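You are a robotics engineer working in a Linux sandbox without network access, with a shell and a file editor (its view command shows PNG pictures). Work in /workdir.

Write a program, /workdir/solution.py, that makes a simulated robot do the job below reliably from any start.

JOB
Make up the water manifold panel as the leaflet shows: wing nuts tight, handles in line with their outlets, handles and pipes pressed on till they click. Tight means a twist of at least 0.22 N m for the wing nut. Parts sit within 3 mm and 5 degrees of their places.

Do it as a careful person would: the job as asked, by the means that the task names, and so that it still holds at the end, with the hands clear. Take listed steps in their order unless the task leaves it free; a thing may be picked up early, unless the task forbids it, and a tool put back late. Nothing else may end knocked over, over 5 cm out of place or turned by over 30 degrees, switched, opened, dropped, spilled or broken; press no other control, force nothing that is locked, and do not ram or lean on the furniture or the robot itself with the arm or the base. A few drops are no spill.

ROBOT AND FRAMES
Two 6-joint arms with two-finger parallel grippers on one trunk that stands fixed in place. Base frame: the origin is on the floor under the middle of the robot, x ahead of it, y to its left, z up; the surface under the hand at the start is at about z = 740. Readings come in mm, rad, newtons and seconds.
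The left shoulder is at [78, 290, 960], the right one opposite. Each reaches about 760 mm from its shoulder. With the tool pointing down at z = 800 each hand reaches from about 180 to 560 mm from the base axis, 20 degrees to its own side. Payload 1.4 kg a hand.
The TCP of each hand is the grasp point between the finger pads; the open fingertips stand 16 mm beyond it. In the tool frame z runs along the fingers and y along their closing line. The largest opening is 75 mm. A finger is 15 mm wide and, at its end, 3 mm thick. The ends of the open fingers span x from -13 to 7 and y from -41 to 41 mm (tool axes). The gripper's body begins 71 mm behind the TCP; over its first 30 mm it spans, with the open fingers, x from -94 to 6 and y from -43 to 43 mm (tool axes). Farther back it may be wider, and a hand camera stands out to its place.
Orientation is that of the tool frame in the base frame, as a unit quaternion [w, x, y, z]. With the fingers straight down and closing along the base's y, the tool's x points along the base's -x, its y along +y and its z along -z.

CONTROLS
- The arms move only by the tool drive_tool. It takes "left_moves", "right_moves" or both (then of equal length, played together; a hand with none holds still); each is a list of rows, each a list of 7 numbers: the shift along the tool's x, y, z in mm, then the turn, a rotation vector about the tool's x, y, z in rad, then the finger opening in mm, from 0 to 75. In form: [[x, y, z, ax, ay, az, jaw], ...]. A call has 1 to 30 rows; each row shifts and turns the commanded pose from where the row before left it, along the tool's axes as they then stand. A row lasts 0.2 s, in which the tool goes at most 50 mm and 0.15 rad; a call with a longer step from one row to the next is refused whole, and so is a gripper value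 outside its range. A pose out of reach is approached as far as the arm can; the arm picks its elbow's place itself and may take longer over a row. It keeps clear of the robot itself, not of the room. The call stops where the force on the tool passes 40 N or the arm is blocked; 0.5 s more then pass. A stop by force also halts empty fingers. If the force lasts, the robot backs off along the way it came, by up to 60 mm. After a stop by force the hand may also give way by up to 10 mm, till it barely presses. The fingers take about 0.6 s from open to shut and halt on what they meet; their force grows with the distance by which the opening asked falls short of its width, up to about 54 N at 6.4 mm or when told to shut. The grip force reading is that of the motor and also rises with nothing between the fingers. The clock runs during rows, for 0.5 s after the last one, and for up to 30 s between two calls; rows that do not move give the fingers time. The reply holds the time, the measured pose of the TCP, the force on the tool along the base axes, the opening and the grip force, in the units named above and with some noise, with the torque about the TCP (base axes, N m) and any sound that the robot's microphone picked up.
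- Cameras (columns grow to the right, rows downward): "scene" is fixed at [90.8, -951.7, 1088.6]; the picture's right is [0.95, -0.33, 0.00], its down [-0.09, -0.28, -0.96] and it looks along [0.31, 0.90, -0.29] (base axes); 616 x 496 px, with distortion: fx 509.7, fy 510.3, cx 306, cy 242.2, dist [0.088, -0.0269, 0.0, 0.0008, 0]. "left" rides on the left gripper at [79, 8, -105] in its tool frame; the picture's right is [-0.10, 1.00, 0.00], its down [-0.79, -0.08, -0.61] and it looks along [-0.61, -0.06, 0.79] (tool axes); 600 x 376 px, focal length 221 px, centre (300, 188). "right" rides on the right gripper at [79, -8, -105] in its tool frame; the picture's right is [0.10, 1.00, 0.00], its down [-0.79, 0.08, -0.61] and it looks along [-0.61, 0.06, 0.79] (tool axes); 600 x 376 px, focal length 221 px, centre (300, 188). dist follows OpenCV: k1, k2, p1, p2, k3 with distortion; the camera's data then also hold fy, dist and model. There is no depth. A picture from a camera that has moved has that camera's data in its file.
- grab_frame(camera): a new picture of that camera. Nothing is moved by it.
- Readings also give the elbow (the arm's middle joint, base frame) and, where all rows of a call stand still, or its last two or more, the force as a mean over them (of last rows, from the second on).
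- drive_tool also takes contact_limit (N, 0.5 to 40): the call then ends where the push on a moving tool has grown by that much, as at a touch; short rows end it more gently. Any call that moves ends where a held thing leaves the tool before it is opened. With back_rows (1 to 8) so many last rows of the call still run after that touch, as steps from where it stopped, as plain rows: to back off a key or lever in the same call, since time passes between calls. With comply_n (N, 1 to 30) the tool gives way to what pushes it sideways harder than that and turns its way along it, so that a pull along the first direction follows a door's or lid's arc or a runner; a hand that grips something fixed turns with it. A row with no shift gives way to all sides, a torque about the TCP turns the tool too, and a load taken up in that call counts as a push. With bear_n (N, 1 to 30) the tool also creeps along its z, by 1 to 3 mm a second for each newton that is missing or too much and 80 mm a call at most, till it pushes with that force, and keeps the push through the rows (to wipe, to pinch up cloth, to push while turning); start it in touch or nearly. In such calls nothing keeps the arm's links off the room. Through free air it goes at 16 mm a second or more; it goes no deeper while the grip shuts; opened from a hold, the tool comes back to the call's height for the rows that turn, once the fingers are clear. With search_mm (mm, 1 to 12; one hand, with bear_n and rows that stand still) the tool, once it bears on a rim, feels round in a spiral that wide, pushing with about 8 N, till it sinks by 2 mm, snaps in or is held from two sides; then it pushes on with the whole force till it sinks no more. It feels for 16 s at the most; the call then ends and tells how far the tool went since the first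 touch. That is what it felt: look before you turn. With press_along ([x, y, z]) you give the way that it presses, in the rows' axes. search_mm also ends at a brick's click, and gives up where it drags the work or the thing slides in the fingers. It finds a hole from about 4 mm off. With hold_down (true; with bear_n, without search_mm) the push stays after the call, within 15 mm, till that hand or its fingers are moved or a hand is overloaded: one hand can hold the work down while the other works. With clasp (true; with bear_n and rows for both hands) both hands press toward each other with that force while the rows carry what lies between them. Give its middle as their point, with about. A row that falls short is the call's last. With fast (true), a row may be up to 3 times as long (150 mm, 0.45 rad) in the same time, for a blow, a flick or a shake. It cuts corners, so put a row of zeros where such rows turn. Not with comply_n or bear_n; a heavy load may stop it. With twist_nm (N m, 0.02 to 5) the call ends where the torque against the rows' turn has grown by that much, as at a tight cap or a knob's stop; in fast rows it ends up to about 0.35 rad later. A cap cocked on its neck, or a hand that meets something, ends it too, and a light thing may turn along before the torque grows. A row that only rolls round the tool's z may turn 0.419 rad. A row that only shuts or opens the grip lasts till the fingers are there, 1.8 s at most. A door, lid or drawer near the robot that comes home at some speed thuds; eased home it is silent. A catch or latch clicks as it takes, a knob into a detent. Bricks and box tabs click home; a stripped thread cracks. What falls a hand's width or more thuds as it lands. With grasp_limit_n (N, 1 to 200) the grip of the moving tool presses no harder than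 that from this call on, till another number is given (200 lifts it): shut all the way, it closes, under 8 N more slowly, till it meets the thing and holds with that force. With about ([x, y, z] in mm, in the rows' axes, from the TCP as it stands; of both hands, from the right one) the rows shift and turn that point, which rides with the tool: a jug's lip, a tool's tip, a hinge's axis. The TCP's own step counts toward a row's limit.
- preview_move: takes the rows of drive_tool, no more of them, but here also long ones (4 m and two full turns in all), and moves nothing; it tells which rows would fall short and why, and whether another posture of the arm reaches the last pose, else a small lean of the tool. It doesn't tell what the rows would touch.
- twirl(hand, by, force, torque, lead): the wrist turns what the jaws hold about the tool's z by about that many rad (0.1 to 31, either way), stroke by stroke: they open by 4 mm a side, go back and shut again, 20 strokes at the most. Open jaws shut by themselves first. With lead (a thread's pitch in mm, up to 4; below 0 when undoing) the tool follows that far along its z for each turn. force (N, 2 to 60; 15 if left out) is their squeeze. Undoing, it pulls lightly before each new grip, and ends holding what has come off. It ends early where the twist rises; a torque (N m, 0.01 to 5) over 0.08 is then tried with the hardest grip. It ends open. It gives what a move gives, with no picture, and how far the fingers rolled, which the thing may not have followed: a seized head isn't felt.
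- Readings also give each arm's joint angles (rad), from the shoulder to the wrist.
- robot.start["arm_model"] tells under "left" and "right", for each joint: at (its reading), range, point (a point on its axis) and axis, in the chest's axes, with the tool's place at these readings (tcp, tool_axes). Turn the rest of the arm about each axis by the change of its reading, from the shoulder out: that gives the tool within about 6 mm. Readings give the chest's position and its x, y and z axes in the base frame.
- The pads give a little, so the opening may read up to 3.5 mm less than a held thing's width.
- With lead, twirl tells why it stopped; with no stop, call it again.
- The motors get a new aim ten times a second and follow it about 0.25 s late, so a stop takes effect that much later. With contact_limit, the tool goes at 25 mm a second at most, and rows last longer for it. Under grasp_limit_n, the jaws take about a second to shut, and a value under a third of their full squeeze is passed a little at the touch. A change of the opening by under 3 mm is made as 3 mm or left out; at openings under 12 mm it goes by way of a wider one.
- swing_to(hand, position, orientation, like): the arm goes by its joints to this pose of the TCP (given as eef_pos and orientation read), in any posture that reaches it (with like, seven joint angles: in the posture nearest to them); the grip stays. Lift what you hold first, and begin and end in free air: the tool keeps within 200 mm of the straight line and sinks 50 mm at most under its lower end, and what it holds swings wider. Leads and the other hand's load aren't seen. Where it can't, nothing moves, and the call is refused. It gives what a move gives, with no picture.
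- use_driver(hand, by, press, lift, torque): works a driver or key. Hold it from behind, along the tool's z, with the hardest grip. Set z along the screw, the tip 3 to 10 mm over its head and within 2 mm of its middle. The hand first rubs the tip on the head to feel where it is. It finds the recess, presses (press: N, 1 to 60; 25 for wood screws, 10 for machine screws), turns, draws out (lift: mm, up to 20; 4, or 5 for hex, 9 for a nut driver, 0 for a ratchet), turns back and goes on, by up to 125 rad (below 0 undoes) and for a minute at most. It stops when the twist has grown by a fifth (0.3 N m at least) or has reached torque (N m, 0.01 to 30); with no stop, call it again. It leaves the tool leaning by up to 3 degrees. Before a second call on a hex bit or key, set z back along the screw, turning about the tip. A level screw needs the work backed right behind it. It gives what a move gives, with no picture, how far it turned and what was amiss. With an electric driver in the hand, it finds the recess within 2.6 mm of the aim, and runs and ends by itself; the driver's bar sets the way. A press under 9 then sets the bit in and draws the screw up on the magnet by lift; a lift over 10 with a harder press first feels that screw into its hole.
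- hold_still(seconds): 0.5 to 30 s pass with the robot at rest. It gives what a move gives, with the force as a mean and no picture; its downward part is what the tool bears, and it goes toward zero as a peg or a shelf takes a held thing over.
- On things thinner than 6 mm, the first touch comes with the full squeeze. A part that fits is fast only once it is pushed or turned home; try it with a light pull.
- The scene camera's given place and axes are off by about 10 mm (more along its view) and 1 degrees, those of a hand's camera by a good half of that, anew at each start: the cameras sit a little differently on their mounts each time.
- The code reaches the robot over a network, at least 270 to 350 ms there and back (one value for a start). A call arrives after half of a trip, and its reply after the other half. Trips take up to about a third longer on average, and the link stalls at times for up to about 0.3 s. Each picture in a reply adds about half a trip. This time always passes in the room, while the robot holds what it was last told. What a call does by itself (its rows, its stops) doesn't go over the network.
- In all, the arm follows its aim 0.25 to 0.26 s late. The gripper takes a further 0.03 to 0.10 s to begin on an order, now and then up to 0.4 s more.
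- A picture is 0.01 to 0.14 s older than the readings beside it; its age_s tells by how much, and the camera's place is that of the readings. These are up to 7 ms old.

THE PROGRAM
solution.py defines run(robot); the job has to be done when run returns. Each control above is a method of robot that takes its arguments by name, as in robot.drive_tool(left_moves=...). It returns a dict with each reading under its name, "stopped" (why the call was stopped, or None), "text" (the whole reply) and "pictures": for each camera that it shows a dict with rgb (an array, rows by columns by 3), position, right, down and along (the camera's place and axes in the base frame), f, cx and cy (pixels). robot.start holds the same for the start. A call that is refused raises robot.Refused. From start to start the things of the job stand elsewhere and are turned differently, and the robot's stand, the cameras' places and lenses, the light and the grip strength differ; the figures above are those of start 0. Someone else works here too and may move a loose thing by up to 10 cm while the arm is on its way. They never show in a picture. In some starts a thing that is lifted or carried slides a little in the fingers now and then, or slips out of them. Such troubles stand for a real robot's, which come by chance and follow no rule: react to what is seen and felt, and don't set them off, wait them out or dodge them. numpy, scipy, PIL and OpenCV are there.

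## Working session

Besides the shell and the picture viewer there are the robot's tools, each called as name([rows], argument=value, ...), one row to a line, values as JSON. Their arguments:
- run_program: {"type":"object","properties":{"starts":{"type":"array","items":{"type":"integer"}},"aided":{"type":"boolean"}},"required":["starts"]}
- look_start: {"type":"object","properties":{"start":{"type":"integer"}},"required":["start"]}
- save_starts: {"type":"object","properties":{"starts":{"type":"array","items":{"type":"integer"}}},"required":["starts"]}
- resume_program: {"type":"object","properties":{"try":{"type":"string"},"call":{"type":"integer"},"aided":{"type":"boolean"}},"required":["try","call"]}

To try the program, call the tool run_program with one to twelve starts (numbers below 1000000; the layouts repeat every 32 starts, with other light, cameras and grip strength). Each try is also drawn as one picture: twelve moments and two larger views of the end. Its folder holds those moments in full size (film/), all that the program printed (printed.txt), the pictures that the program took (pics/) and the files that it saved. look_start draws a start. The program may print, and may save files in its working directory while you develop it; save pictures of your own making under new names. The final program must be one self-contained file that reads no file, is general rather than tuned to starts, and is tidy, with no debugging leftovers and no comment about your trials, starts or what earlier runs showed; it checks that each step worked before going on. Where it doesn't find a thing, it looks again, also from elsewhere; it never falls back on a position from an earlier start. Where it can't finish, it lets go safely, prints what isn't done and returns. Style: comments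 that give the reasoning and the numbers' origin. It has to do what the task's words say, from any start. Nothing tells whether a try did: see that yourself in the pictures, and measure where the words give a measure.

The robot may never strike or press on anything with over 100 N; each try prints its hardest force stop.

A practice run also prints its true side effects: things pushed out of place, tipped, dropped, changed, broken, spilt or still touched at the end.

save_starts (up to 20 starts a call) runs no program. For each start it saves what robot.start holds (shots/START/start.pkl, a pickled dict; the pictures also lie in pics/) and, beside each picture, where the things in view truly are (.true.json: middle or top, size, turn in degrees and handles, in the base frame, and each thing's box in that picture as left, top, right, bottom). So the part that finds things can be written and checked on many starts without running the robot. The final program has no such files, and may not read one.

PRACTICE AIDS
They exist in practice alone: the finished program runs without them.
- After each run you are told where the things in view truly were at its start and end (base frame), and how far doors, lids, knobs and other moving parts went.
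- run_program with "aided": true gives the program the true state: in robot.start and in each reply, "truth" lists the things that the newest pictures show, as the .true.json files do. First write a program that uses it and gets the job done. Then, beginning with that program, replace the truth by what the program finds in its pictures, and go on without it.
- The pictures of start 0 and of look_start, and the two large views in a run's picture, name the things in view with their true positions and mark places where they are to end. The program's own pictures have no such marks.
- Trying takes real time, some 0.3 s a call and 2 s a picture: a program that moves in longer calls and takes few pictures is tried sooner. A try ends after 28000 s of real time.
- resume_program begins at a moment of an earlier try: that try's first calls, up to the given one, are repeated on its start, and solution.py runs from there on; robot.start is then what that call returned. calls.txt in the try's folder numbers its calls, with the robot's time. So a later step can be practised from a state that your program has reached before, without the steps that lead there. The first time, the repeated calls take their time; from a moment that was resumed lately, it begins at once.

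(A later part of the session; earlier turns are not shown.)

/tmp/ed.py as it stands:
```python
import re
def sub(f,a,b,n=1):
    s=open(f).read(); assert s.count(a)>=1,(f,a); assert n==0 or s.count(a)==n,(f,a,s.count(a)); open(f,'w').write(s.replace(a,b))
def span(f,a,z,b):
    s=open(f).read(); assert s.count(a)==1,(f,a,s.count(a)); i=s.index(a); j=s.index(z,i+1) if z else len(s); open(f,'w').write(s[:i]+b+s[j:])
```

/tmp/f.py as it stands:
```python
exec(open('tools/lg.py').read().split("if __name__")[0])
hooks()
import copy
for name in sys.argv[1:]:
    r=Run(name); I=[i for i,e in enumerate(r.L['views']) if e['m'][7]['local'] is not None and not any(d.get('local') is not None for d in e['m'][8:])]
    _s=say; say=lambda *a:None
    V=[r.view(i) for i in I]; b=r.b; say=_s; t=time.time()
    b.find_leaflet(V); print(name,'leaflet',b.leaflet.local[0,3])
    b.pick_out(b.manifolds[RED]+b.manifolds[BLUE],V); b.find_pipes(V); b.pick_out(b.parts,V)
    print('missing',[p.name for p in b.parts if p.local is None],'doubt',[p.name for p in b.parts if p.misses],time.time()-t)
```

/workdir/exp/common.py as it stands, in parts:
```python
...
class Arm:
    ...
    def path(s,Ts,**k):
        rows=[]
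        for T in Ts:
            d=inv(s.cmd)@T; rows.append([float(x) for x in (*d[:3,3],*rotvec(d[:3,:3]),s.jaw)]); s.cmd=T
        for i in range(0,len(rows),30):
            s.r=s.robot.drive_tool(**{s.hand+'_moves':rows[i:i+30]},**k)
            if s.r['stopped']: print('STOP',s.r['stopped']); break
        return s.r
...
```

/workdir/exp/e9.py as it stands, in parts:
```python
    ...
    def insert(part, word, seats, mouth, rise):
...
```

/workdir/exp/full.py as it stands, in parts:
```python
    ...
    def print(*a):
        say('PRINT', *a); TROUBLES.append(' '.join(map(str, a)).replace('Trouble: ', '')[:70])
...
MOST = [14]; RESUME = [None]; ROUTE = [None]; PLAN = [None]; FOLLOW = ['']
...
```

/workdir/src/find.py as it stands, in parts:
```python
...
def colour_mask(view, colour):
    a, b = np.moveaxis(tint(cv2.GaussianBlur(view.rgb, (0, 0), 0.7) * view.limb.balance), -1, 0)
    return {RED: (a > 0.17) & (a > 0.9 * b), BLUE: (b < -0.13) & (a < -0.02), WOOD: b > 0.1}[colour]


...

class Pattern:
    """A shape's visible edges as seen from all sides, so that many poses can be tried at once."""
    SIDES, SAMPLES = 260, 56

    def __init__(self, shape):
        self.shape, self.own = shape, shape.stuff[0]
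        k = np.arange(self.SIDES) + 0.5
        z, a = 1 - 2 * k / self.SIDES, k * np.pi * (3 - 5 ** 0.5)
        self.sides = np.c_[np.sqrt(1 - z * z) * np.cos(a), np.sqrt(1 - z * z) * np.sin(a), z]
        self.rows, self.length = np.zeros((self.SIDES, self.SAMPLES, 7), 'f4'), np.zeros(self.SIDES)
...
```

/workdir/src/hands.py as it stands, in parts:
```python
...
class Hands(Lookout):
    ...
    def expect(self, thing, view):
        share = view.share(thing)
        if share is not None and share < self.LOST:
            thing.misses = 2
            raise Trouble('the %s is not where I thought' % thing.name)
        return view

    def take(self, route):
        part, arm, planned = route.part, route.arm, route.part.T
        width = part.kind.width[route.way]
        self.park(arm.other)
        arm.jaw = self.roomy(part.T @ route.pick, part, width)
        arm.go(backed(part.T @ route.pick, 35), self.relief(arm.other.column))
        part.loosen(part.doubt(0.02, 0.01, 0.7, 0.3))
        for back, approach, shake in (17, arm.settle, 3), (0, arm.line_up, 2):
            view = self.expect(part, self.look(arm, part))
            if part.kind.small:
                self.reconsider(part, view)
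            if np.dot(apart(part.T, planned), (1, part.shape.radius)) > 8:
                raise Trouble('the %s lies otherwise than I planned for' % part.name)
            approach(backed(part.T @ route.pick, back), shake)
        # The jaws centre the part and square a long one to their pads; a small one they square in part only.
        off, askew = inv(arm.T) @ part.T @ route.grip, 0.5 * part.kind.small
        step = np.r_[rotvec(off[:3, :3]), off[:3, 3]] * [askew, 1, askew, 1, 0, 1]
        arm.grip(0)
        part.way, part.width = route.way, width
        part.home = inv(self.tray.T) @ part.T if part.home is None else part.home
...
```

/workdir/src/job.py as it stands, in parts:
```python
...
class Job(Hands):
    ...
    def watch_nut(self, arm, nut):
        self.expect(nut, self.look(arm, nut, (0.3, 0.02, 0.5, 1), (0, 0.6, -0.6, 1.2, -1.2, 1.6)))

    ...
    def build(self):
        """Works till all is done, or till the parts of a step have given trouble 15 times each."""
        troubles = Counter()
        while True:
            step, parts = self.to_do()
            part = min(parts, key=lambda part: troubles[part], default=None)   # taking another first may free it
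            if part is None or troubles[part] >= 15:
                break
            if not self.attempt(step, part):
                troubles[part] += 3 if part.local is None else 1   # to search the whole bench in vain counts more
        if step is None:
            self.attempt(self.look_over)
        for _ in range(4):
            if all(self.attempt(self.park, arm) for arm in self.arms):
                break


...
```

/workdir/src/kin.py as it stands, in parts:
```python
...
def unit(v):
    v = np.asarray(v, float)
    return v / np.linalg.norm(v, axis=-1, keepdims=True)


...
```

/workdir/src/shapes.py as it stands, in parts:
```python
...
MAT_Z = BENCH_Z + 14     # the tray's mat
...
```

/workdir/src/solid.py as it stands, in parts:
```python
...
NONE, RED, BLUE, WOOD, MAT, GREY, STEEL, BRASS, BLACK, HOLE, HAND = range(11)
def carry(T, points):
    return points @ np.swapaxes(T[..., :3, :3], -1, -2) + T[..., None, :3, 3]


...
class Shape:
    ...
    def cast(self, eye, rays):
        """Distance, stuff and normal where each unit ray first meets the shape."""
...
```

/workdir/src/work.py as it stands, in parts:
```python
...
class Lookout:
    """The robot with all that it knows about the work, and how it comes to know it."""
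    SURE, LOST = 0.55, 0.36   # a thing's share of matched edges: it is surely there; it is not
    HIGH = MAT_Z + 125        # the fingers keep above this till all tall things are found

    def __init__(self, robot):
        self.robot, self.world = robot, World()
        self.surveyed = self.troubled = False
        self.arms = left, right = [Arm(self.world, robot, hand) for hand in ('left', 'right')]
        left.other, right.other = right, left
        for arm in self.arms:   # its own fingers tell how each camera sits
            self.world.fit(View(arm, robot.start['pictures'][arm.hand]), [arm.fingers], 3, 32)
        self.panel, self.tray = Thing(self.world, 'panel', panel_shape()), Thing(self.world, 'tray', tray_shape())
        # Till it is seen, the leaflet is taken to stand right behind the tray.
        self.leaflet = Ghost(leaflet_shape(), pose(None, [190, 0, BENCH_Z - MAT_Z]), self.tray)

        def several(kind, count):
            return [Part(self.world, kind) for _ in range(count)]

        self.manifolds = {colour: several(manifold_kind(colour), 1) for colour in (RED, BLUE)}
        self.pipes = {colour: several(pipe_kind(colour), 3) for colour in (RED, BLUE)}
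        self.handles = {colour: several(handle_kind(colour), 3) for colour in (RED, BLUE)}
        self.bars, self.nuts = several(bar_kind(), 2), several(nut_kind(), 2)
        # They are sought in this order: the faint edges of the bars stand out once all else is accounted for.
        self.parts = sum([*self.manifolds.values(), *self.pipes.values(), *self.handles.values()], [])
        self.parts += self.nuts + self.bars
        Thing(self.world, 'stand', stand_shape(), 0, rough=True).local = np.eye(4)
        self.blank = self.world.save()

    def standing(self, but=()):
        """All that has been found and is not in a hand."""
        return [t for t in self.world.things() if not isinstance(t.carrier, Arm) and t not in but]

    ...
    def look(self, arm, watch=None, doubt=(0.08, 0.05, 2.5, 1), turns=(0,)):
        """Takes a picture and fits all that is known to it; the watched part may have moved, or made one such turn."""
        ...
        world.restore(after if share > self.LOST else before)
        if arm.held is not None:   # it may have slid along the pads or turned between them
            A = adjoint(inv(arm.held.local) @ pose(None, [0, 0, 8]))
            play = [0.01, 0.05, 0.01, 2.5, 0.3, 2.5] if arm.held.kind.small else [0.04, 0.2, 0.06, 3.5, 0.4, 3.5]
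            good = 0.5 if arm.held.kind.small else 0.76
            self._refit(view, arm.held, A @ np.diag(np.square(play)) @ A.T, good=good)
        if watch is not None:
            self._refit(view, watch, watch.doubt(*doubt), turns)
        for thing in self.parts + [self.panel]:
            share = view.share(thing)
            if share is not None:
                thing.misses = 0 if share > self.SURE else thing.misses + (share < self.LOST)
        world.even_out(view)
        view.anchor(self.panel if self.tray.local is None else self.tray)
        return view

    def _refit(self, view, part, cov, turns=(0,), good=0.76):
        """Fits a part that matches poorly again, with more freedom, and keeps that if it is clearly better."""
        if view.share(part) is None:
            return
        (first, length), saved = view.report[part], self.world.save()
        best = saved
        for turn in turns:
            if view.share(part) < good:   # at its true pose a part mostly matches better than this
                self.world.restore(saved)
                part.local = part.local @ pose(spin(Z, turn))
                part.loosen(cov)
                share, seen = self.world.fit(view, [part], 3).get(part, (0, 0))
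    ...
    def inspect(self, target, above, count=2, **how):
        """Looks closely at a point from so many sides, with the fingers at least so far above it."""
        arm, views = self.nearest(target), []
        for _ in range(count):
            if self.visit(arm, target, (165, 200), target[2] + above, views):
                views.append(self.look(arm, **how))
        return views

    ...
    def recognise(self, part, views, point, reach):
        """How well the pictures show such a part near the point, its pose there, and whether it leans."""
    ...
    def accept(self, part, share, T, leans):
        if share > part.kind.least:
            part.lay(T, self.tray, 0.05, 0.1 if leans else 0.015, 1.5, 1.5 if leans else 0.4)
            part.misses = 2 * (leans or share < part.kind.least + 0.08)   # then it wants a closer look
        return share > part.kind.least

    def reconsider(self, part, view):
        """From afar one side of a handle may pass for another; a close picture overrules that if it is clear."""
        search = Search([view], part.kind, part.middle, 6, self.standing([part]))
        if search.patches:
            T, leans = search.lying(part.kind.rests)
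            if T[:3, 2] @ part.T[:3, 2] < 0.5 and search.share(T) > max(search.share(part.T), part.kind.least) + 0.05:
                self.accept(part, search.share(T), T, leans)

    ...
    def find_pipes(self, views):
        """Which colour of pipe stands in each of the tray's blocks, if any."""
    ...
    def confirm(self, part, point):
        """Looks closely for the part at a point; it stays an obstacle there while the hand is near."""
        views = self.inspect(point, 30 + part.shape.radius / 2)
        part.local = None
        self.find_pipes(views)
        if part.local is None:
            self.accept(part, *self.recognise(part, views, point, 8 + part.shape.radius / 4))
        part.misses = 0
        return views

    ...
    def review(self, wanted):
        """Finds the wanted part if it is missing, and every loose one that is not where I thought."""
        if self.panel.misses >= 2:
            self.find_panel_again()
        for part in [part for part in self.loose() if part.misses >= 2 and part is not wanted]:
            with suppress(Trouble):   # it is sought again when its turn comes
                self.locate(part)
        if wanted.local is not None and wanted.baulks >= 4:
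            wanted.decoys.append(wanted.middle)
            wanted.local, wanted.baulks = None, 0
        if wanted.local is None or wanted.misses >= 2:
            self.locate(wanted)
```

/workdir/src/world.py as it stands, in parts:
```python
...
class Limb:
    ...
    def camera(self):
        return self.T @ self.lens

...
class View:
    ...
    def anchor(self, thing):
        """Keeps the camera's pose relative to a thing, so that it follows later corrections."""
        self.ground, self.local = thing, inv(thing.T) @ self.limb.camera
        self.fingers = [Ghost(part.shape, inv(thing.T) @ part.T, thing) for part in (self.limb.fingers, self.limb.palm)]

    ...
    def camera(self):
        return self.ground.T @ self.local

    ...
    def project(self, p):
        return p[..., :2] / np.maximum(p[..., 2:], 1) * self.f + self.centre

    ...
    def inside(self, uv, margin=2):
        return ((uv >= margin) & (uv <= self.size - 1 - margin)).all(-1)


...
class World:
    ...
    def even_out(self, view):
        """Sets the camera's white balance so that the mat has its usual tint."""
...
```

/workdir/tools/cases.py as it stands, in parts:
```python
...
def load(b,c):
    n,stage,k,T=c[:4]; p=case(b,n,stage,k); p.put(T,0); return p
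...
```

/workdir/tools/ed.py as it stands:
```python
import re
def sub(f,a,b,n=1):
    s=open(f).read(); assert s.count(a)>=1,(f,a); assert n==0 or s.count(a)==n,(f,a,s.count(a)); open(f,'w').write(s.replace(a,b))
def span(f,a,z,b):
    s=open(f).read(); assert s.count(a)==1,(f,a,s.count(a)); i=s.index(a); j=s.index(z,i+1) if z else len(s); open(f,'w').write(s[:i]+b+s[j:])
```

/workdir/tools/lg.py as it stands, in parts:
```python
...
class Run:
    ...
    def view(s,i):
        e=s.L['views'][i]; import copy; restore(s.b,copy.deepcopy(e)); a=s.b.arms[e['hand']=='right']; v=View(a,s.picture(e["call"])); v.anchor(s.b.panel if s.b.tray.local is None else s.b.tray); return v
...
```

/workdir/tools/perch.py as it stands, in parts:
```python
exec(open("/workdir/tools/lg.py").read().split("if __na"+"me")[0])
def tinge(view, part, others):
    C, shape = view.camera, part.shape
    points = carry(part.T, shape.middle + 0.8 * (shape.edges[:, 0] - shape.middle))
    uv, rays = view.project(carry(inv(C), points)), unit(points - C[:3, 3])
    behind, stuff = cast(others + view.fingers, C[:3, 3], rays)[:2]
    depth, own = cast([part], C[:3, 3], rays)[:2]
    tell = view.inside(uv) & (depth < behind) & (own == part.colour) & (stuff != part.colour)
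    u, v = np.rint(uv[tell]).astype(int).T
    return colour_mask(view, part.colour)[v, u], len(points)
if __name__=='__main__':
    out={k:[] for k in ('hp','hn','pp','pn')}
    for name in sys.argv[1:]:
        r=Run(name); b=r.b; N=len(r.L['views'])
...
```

```bash
cd /workdir; python3 - <<'EOF'
import sys; sys.path.insert(0,'/workdir/tools')
from ed import sub, span
sub('src/find.py', '''class Pattern:
''', '''def tinge(view, part, others):
    """How much of a part's colour the picture has where that part would hide something of another colour."""
    eye, shape = view.camera[:3, 3], part.shape
    points = carry(part.T, shape.middle + 0.8 * (shape.edges[:, 0] - shape.middle))
    uv, rays = view.project(carry(inv(view.camera), points)), unit(points - eye)
    (depth, own, *_), (behind, stuff, *_) = cast([part], eye, rays), cast(others + view.fingers, eye, rays)
    u, v = np.rint(uv[view.inside(uv) & (depth < behind) & (own == part.colour) & (stuff != own)]).astype(int).T
    return colour_mask(view, part.colour)[v, u].sum() / max(len(u), 10)


class Pattern:
''')
sub('src/work.py', '''        for thing in self.parts + [self.panel]:
            share = view.share(thing)
            if share is not None:
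                thing.misses = 0 if share > self.SURE else thing.misses + (share < self.LOST)
        world.even_out(view)
        view.anchor(self.panel if self.tray.local is None else self.tray)
        return view
''', '''        world.even_out(view)
        view.anchor(self.panel if self.tray.local is None else self.tray)
        for thing in self.parts + [self.panel]:
            thing.misses = 0 if (view.share(thing) or 0) > self.SURE else thing.misses + self.gone(thing, view)
        return view

    def gone(self, thing, view):
        """Whether the picture speaks against a thing being where I have it."""
        share = view.share(thing)
        if share is None or share >= self.LOST:
            return False
        # On a manifold of its own colour a part shows few edges, but it hides the bare metal of its seat.
        perched = thing.carrier is self.panel and thing in self.push_fits
        return not (perched and tinge(view, thing, self.standing([thing])) > 0.45)
''')
sub('src/work.py', '''        self.parts = sum([*self.manifolds.values(), *self.pipes.values(), *self.handles.values()], [])
        self.parts += self.nuts + self.bars
''', '''        self.push_fits = sum([*self.pipes.values(), *self.handles.values()], [])
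        self.parts = self.manifolds[RED] + self.manifolds[BLUE] + self.push_fits + self.nuts + self.bars
''')
sub('src/work.py', '''        views = self.inspect(point, 30 + part.shape.radius / 2)
        part.local = None
        self.find_pipes(views)
        if part.local is None:
            self.accept(part, *self.recognise(part, views, point, 8 + part.shape.radius / 4))
        part.misses = 0
''', '''        perched = part.carrier is self.panel
        views = self.inspect(point, 30 + part.shape.radius / 2, watch=part if perched else None, turns=part.turns)
        perch, part.local = part.local if perched and not any(self.gone(part, view) for view in views) else None, None
        self.find_pipes(views)
        if part.local is None and not self.accept(part, *self.recognise(part, views, point, 8 + part.shape.radius / 4)):
            part.local = perch   # the search only knows parts that lie, not one that is left on its stud or stem
        part.misses = 0
''')
sub('src/work.py', '''        if wanted.local is not None and wanted.baulks >= 4:
''', '''        if wanted.carrier is self.tray and wanted.local is not None and wanted.baulks >= 4:
''')
sub('src/hands.py', '''        share = view.share(thing)
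        if share is not None and share < self.LOST:
            thing.misses = 2
''', '''        if self.gone(thing, view):
            thing.misses = 2
''')
sub('src/hands.py', '''            if part.kind.small:
                self.reconsider(part, view)
''', '''            if part.kind.small and part.carrier is self.tray:
                self.reconsider(part, view)
''')
sub('src/job.py', '''            part = min(parts, key=lambda part: troubles[part], default=None)   # taking another first may free it
''', '''            # Taking another part first may free it; one that is left loose on the panel first gets two more tries.
            part = min(parts, key=lambda part: troubles[part] - 2.5 * (part.carrier is self.panel), default=None)
''')
EOF
sed -n 1,140p src/plan.py
```

```text
# ---------------------------------------------------------------- grips and routes

X, Y, Z = np.eye(3)
NEVER = 1e3   # the cost of what cannot be done


def round_about(axis, first, angles):
    return [spin(axis, a) @ first for a in np.radians(angles)]


class Kind:
    """A sort of part: its shape, how it can lie, what turns leave it the same, and how it can be held.

    A pinch is a point of the part, the closing lines through it, its width there, how far
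    beyond the TCP that point may lie, and a cost that grows as the hold gets less sure.
    grips[i, k] is the tool's pose in the part's axes: the i-th way to hold it, in its k-th like copy.
    least is the share of its edges that a search must match; grey parts match other things more easily.
    A rest is a tilt in degrees at which it lies on a plane; an odd one is a turn that it takes only by a fall."""
    CLEAR = 5   # mm between each open finger and the part

    def __init__(self, name, shape, rests, same, pinches, least=0.35, mass=0.0, topples=False, odd_rests=()):
        self.name, self.shape, self.least, self.mass, self.topples = name, shape, least, mass, topples
        self.small = shape.radius < 30
        self.rests = [self.resting(spin(X, np.radians(tilt))) for tilt in rests]
        self.odd_rests = [self.resting(R) for R in odd_rests]
        self.same = np.array([pose(R, shape.middle * Z - R @ (shape.middle * Z)) for R in same])
        self.pattern = Pattern(shape)
        grips = []
        for point, lines, width, depths, cost in pinches:
            for y in lines:
                for z in round_about(y, unit(np.cross(y, np.cross(y, Z)) if abs(y[2]) < 0.9 else X), range(0, 360, 10)):
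                    R = np.array([np.cross(y, z), y, z]).T
                    # The pad's middle lies 2 mm to the fingers' wide side; near their tips it holds less well.
                    grips += [(pose(R, point - R @ [-2 + max(d - 10, 0) / 2, 0, d]), width, d,
                               cost + max(d - 6, 0) ** 2 / 40) for d in depths]
        T, width, depth, cost = map(np.array, zip(*grips))
        fits = shape.depth(carry(T, skin(width)), 1).max(1) < 0.8
        for way in (0, 8, 16, 28):
            fits[fits] = shape.depth(carry(backed(T[fits], way), skin(width[fits] + 2 * self.CLEAR)), 3).max(1) < -2
        self.grips, self.width, self.depth, self.cost = self.same @ T[fits, None], width[fits], depth[fits], cost[fits]
        self.opening, self.by_tips = self.width + 2 * self.CLEAR, self.small & (self.width > 30)

    def risk(self, way, lying, T, exposed=False):
        """What it costs more to pinch a part by its tips: near the bench's edge, or where it lies on its side.

        There it may roll on its hub, though seldom under a hand that leans less than 30 degrees."""
        rolls = 25 * (lean_of(T) - 0.52).clip(0) * (abs(lying[..., 2, 2]) < 0.7)
        return self.by_tips[way] * (rolls + exposed * (3 + 10 * lean_of(T) + 3 * self.cost[way]))

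    def suits(self, way, opening):
        """Whether the opening reads as it should: the pads give by up to 3.5 mm, and askew tips add up to 3."""
        return -4 < opening - self.width[way] < 0.5 + 1.5 * self.by_tips[way]

    def distrust(self, way):
        """A grip has failed: from now on it and those like it cost more."""
        alike = (self.grips[:, :, :3, 2] @ self.grips[way, 0, :3, 2] > 0.9).any(1)
        self.cost += 2 * (alike & (self.width == self.width[way]) & (self.depth >= self.depth[way]))

    def resting(self, R):
        """The pose in which the part, turned so, touches a plane with its middle over the origin."""
        return pose(R, np.r_[-(R @ self.shape.middle)[:2], -(self.shape.corners @ R[2]).min()])


def manifold_kind(colour):
    side = 1 if colour == RED else -1
    # The middle branch lies under the centre of mass; the body offers room between the branches.
    pinches = [(np.array([side * x, 0, 0]), round_about(X, k * Y, range(-30, 31, 10)), 20.3, (8,), 0)
               for x in (33, 41) for k in (1, -1)]
    pinches += [(np.array([0, y, 0]), round_about(Y, k * X, range(-30, 31, 10)), 30.4, (8,), 0.6)
                for y in (25, -25) for k in (1, -1)]
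    name = 'hot manifold' if colour == RED else 'cold manifold'
    return Kind(name, manifold_shape(colour), (0,), [np.eye(3)], pinches, 0.4, mass=0.3)


def bar_kind():
    pinches = [(np.array([x, 0, z]), [Y], 16, depths, abs(x) / 60 + cost)
               for x in (-45, -36, -26, 0, 26, 36, 45) for z in (3.5, 8.5)
               for depths, cost in (((8, 11), 0), ((12.5,), 3))]
    pinches += [(np.array([x, 0, 6]), [Z], 12, (8, 11, 12.5), abs(x) / 60) for x in (-42, -24, 0, 24, 42)]
    same = [spin(Z, a) @ spin(X, b) for a in (0, np.pi) for b in (0, np.pi)]
    return Kind('clamp bar', bar_shape(), (0, 90), same, pinches, 0.48, topples=True)


def nut_kind():
    # The wings' tips slope, so the very ends of the fingers are good for turning it but hardly for lifting it.
    pinches = [(np.array([0, 0, 6.5]), [Y], 14.8, (8, 11), 0), (np.array([0, 0, 13.5]), [X], 37.6, (8, 10.5), 0.3),
               (np.array([0, 0, 14.5]), [X], 37.6, (12.5,), 7), (np.array([0, 0, 5.5]), [Z, -Z], 13, (13.5,), 0)]
    return Kind('wing nut', nut_shape(), (0, 90, 180), [np.eye(3), spin(Z, np.pi)], pinches, 0.5,
                odd_rests=[spin(X, np.radians(121))])


def handle_kind(colour):
    pinches = [(np.array([0, 0, 10]), [Y], 16, (7, 10, 12), 0), (np.array([0, 0, 10]), [X], 40, (7, 10, 12), 0.1),
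               (np.array([0, 0, 8.5]), [Z, -Z], 18.4, (10,), 0.1)]
    return Kind('red handle' if colour == RED else 'blue handle', handle_shape(colour), (0, 87, 180),
                [np.eye(3), spin(Z, np.pi)], pinches, odd_rests=[spin(Y, np.pi / 2)])


def pipe_kind(colour):
    pinches = [(np.array([0, 0, 72]), [X], 16, (0, 9), 0)]
    same = [spin(Z, a) @ spin(X, b) for a in np.radians(range(0, 360, 15)) for b in (0, np.pi)]
    return Kind('red pipe' if colour == RED else 'blue pipe', pipe_shape(colour), (0, 90), same, pinches, 0.42)


def lean_of(T):
    return np.arccos(np.clip(-T[..., 2, 2], -1, 1))


def pose_costs(arm, relief, T, opening, rise):
    """What it costs to have the open hand at each of these poses, and to get to and from them."""
    shape, opening, T = T.shape[:-2], np.broadcast_to(opening, T.shape[:-2]).ravel(), T.reshape(-1, 4, 4)
    lean, cost = lean_of(T), np.full(len(T), 2 * NEVER)
    # The gripper's body meets the bench at a lean of about 55 degrees; only higher up can it lean more.
    ok = np.nonzero(lean < np.minimum(0.95 + (T[:, 2, 3] - BOARD_Z).clip(0) / 150, 1.5))[0]
    room, slack = np.full((2, len(T)), 9.)
    for way in (lambda T: T, lambda T: backed(T, 35), lambda T: moved(T, rise * UP)):
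        room[ok] = np.minimum(room[ok], arm.reaches(way(T[ok]), relief))
        ok = ok[room[ok] > 0.04]
    for way in (0, 14, 35):
        slack[ok] = np.minimum(slack[ok], relief.slack(backed(T[ok], way), opening[ok]))
        cost[ok] = NEVER + 0.55 - slack[ok]   # tells a search how near it has come
        ok = ok[slack[ok] > 0.55]
    blind = relief.hides((backed(T[ok], 15) @ arm.lens)[:, :3, 3], T[ok, :3, 3], 45, 2)
    # A closing line that slopes shoves the part with its lower finger.
    cost[ok] = (lean[ok] / 0.6) ** 2 + 1.2 / slack[ok] ** 2 + 0.08 / room[ok] + 3 * T[ok, 2, 1] ** 2 + 2 * blind
    return cost.reshape(shape)


def picks(arm, relief, bare, part):
    """For each way to hold the part: the cost and the pose of the best pick where it lies.

    bare is the relief without the part: on it, the jaws must be free to shut. In a tight place
    the hand may stand somewhat askew or aside, as the shutting jaws square the part."""
    kind = part.kind
    way, copy = np.nonzero(arm.room(part.T @ kind.grips) > -0.3)
    way, copy = (index[lean_of(part.T @ kind.grips[way, copy]) < 1.6] for index in (way, copy))
    small = min(25 / kind.shape.radius, 1)
    # The usual turns, shifts and gap beside each finger. Met askew at its tips, a part would spin out.
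```

```bash
cd /workdir; python3 - <<'EOF'
import sys; sys.path.insert(0,'/workdir/tools')
from ed import sub, span
sub('src/work.py', '''        perched = part.carrier is self.panel
        views = self.inspect(point, 30 + part.shape.radius / 2, watch=part if perched else None, turns=part.turns)
        perch, part.local = part.local if perched and not any(self.gone(part, view) for view in views) else None, None
        self.find_pipes(views)
''', '''        perched, how = part.carrier is self.panel, self.SPUN if part in self.nuts else {}
        views = self.inspect(point, 30 + part.shape.radius / 2, watch=part if perched else None, **how)
        perch = part.local if perched and not any(self.gone(part, view) for view in views) else None
        part.local = None
        self.find_pipes(views)
''')
sub('src/work.py', '''    HIGH = MAT_Z + 125        # the fingers keep above this till all tall things are found
''', '''    HIGH = MAT_Z + 125        # the fingers keep above this till all tall things are found
    SPUN = dict(doubt=(0.3, 0.02, 0.5, 1), turns=(0, 0.6, -0.6, 1.2, -1.2, 1.6))   # how a nut may move on its stud
''')
sub('src/job.py', '''self.look(arm, nut, (0.3, 0.02, 0.5, 1), (0, 0.6, -0.6, 1.2, -1.2, 1.6)))''', '''self.look(arm, nut, **self.SPUN))''')
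EOF
grep -n "push_fits\|SPUN" src/*.py; ls exp | head -60; cat tools/mk.sh
```

```text
src/job.py:129:        self.expect(nut, self.look(arm, nut, **self.SPUN))
src/work.py:45:    SPUN = dict(doubt=(0.3, 0.02, 0.5, 1), turns=(0, 0.6, -0.6, 1.2, -1.2, 1.6))   # how a nut may move on its stud
src/work.py:66:        self.push_fits = sum([*self.pipes.values(), *self.handles.values()], [])
src/work.py:67:        self.parts = self.manifolds[RED] + self.manifolds[BLUE] + self.push_fits + self.nuts + self.bars
src/work.py:121:        perched = thing.carrier is self.panel and thing in self.push_fits
src/work.py:378:        perched, how = part.carrier is self.panel, self.SPUN if part in self.nuts else {}
collect.py
common.py
debug.py
e1.py
e10.py
e11.py
e2.py
e3.py
e4.py
e5.py
e6.py
e7.py
e8.py
e9.py
full.py
p11.py
p12.py
s1.py
#!/bin/sh
# mk.sh [experiment]: builds solution.py (with the development hooks if an experiment is named)
cd /workdir
F=""; for f in head kin solid shapes world find space arm plan work hands job; do [ -f src/$f.py ] && F="$F src/$f.py"; done
if [ -n "$1" ]; then cat $F exp/debug.py $(for e in "$@"; do echo exp/$e.py; done) > solution.py; else cat $F > solution.py; fi
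python3 -m py_compile solution.py
```

```bash
cd /workdir; cat > exp/r.py <<'EOF'
RESUME[0] = '/workdir/runs/036_start87/mark_11.pkl'; MOST[0] = 6
EOF
sh tools/mk.sh full r; python3 -c "
import pickle; print(pickle.load(open('runs/036_start87/mark_11.pkl','rb'))['call'])"; sed -n '1340,1344p' runs/036_start87/calls.txt
```

```text
1342
1340 2892.9 s drive_tool
1341 2894.0 s drive_tool
1342 2894.3 s grab_frame
1343 2897.4 s swing_to
1344 2900.7 s drive_tool
```

resume_program(try="036_start87", call=1342, aided=true)

```text
start 87: the program ran to its end; ended at 3769 s after 400 calls; force stops 0; side effects: none; picture: runs/037_start87/film.png
truly, at the start (base frame, mm): manifold panel middle [548.0, -95.0, 796.0], turned -90.0 degrees; hot manifold middle [590.0, -317.0, 779.0], turned -180.0 degrees; clamp bar middle [488.0, -426.0, 760.0], turned 0.0 degrees; cold manifold middle [587.0, 128.0, 779.0], turned 0.0 degrees; clamp bar middle [483.0, 234.0, 760.0], turned 0.0 degrees; wing nut middle [405.0, -443.0, 761.0], turned 152.0 degrees; red valve handle middle [425.0, -263.0, 763.0], turned 126.0 degrees; red pipe stub middle [675.0, -439.0, 799.0], turned -90.0 degrees; red valve handle middle [421.0, -331.0, 763.0], turned -90.0 degrees; red pipe stub middle [615.0, -440.0, 799.0], turned -90.0 degrees; red valve handle middle [408.0, -374.0, 763.0], turned 143.0 degrees; red pipe stub middle [555.0, -440.0, 799.0], turned -90.0 degrees; wing nut middle [412.0, 147.0, 761.0], turned 130.0 degrees; blue valve handle middle [357.0, 227.0, 748.0], turned -1.0 degrees; blue pipe stub middle [670.0, 251.0, 799.0], turned -90.0 degrees; blue valve handle middle [383.0, 17.0, 763.0], turned 1.0 degrees
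truly, at the end (base frame, mm): manifold panel middle [551.0, -94.0, 796.0], turned -90.0 degrees; hot manifold middle [616.0, -89.0, 803.0], turned -90.0 degrees; clamp bar middle [551.0, -186.0, 818.0], turned 88.0 degrees; cold manifold middle [485.0, -88.0, 803.0], turned 90.0 degrees; clamp bar middle [551.0, -2.0, 818.0], turned 87.0 degrees; wing nut middle [551.0, -186.0, 834.0], turned 96.0 degrees; red valve handle middle [618.0, -96.0, 822.0], turned 91.0 degrees; red pipe stub middle [658.0, -45.0, 854.0], turned -80.0 degrees; red valve handle middle [618.0, -145.0, 820.0], turned -90.0 degrees; red pipe stub middle [659.0, -95.0, 854.0], turned -31.0 degrees; red valve handle middle [617.0, -45.0, 820.0], turned 88.0 degrees; red pipe stub middle [659.0, -145.0, 854.0], turned -33.0 degrees; wing nut middle [551.0, -2.0, 834.0], turned -148.0 degrees; blue valve handle middle [484.0, -94.0, 820.0], turned -90.0 degrees; blue pipe stub middle [443.0, -144.0, 854.0], turned -138.0 degrees; blue valve handle middle [484.0, -44.0, 820.0], turned -88.0 degrees
-1 troubles:
```

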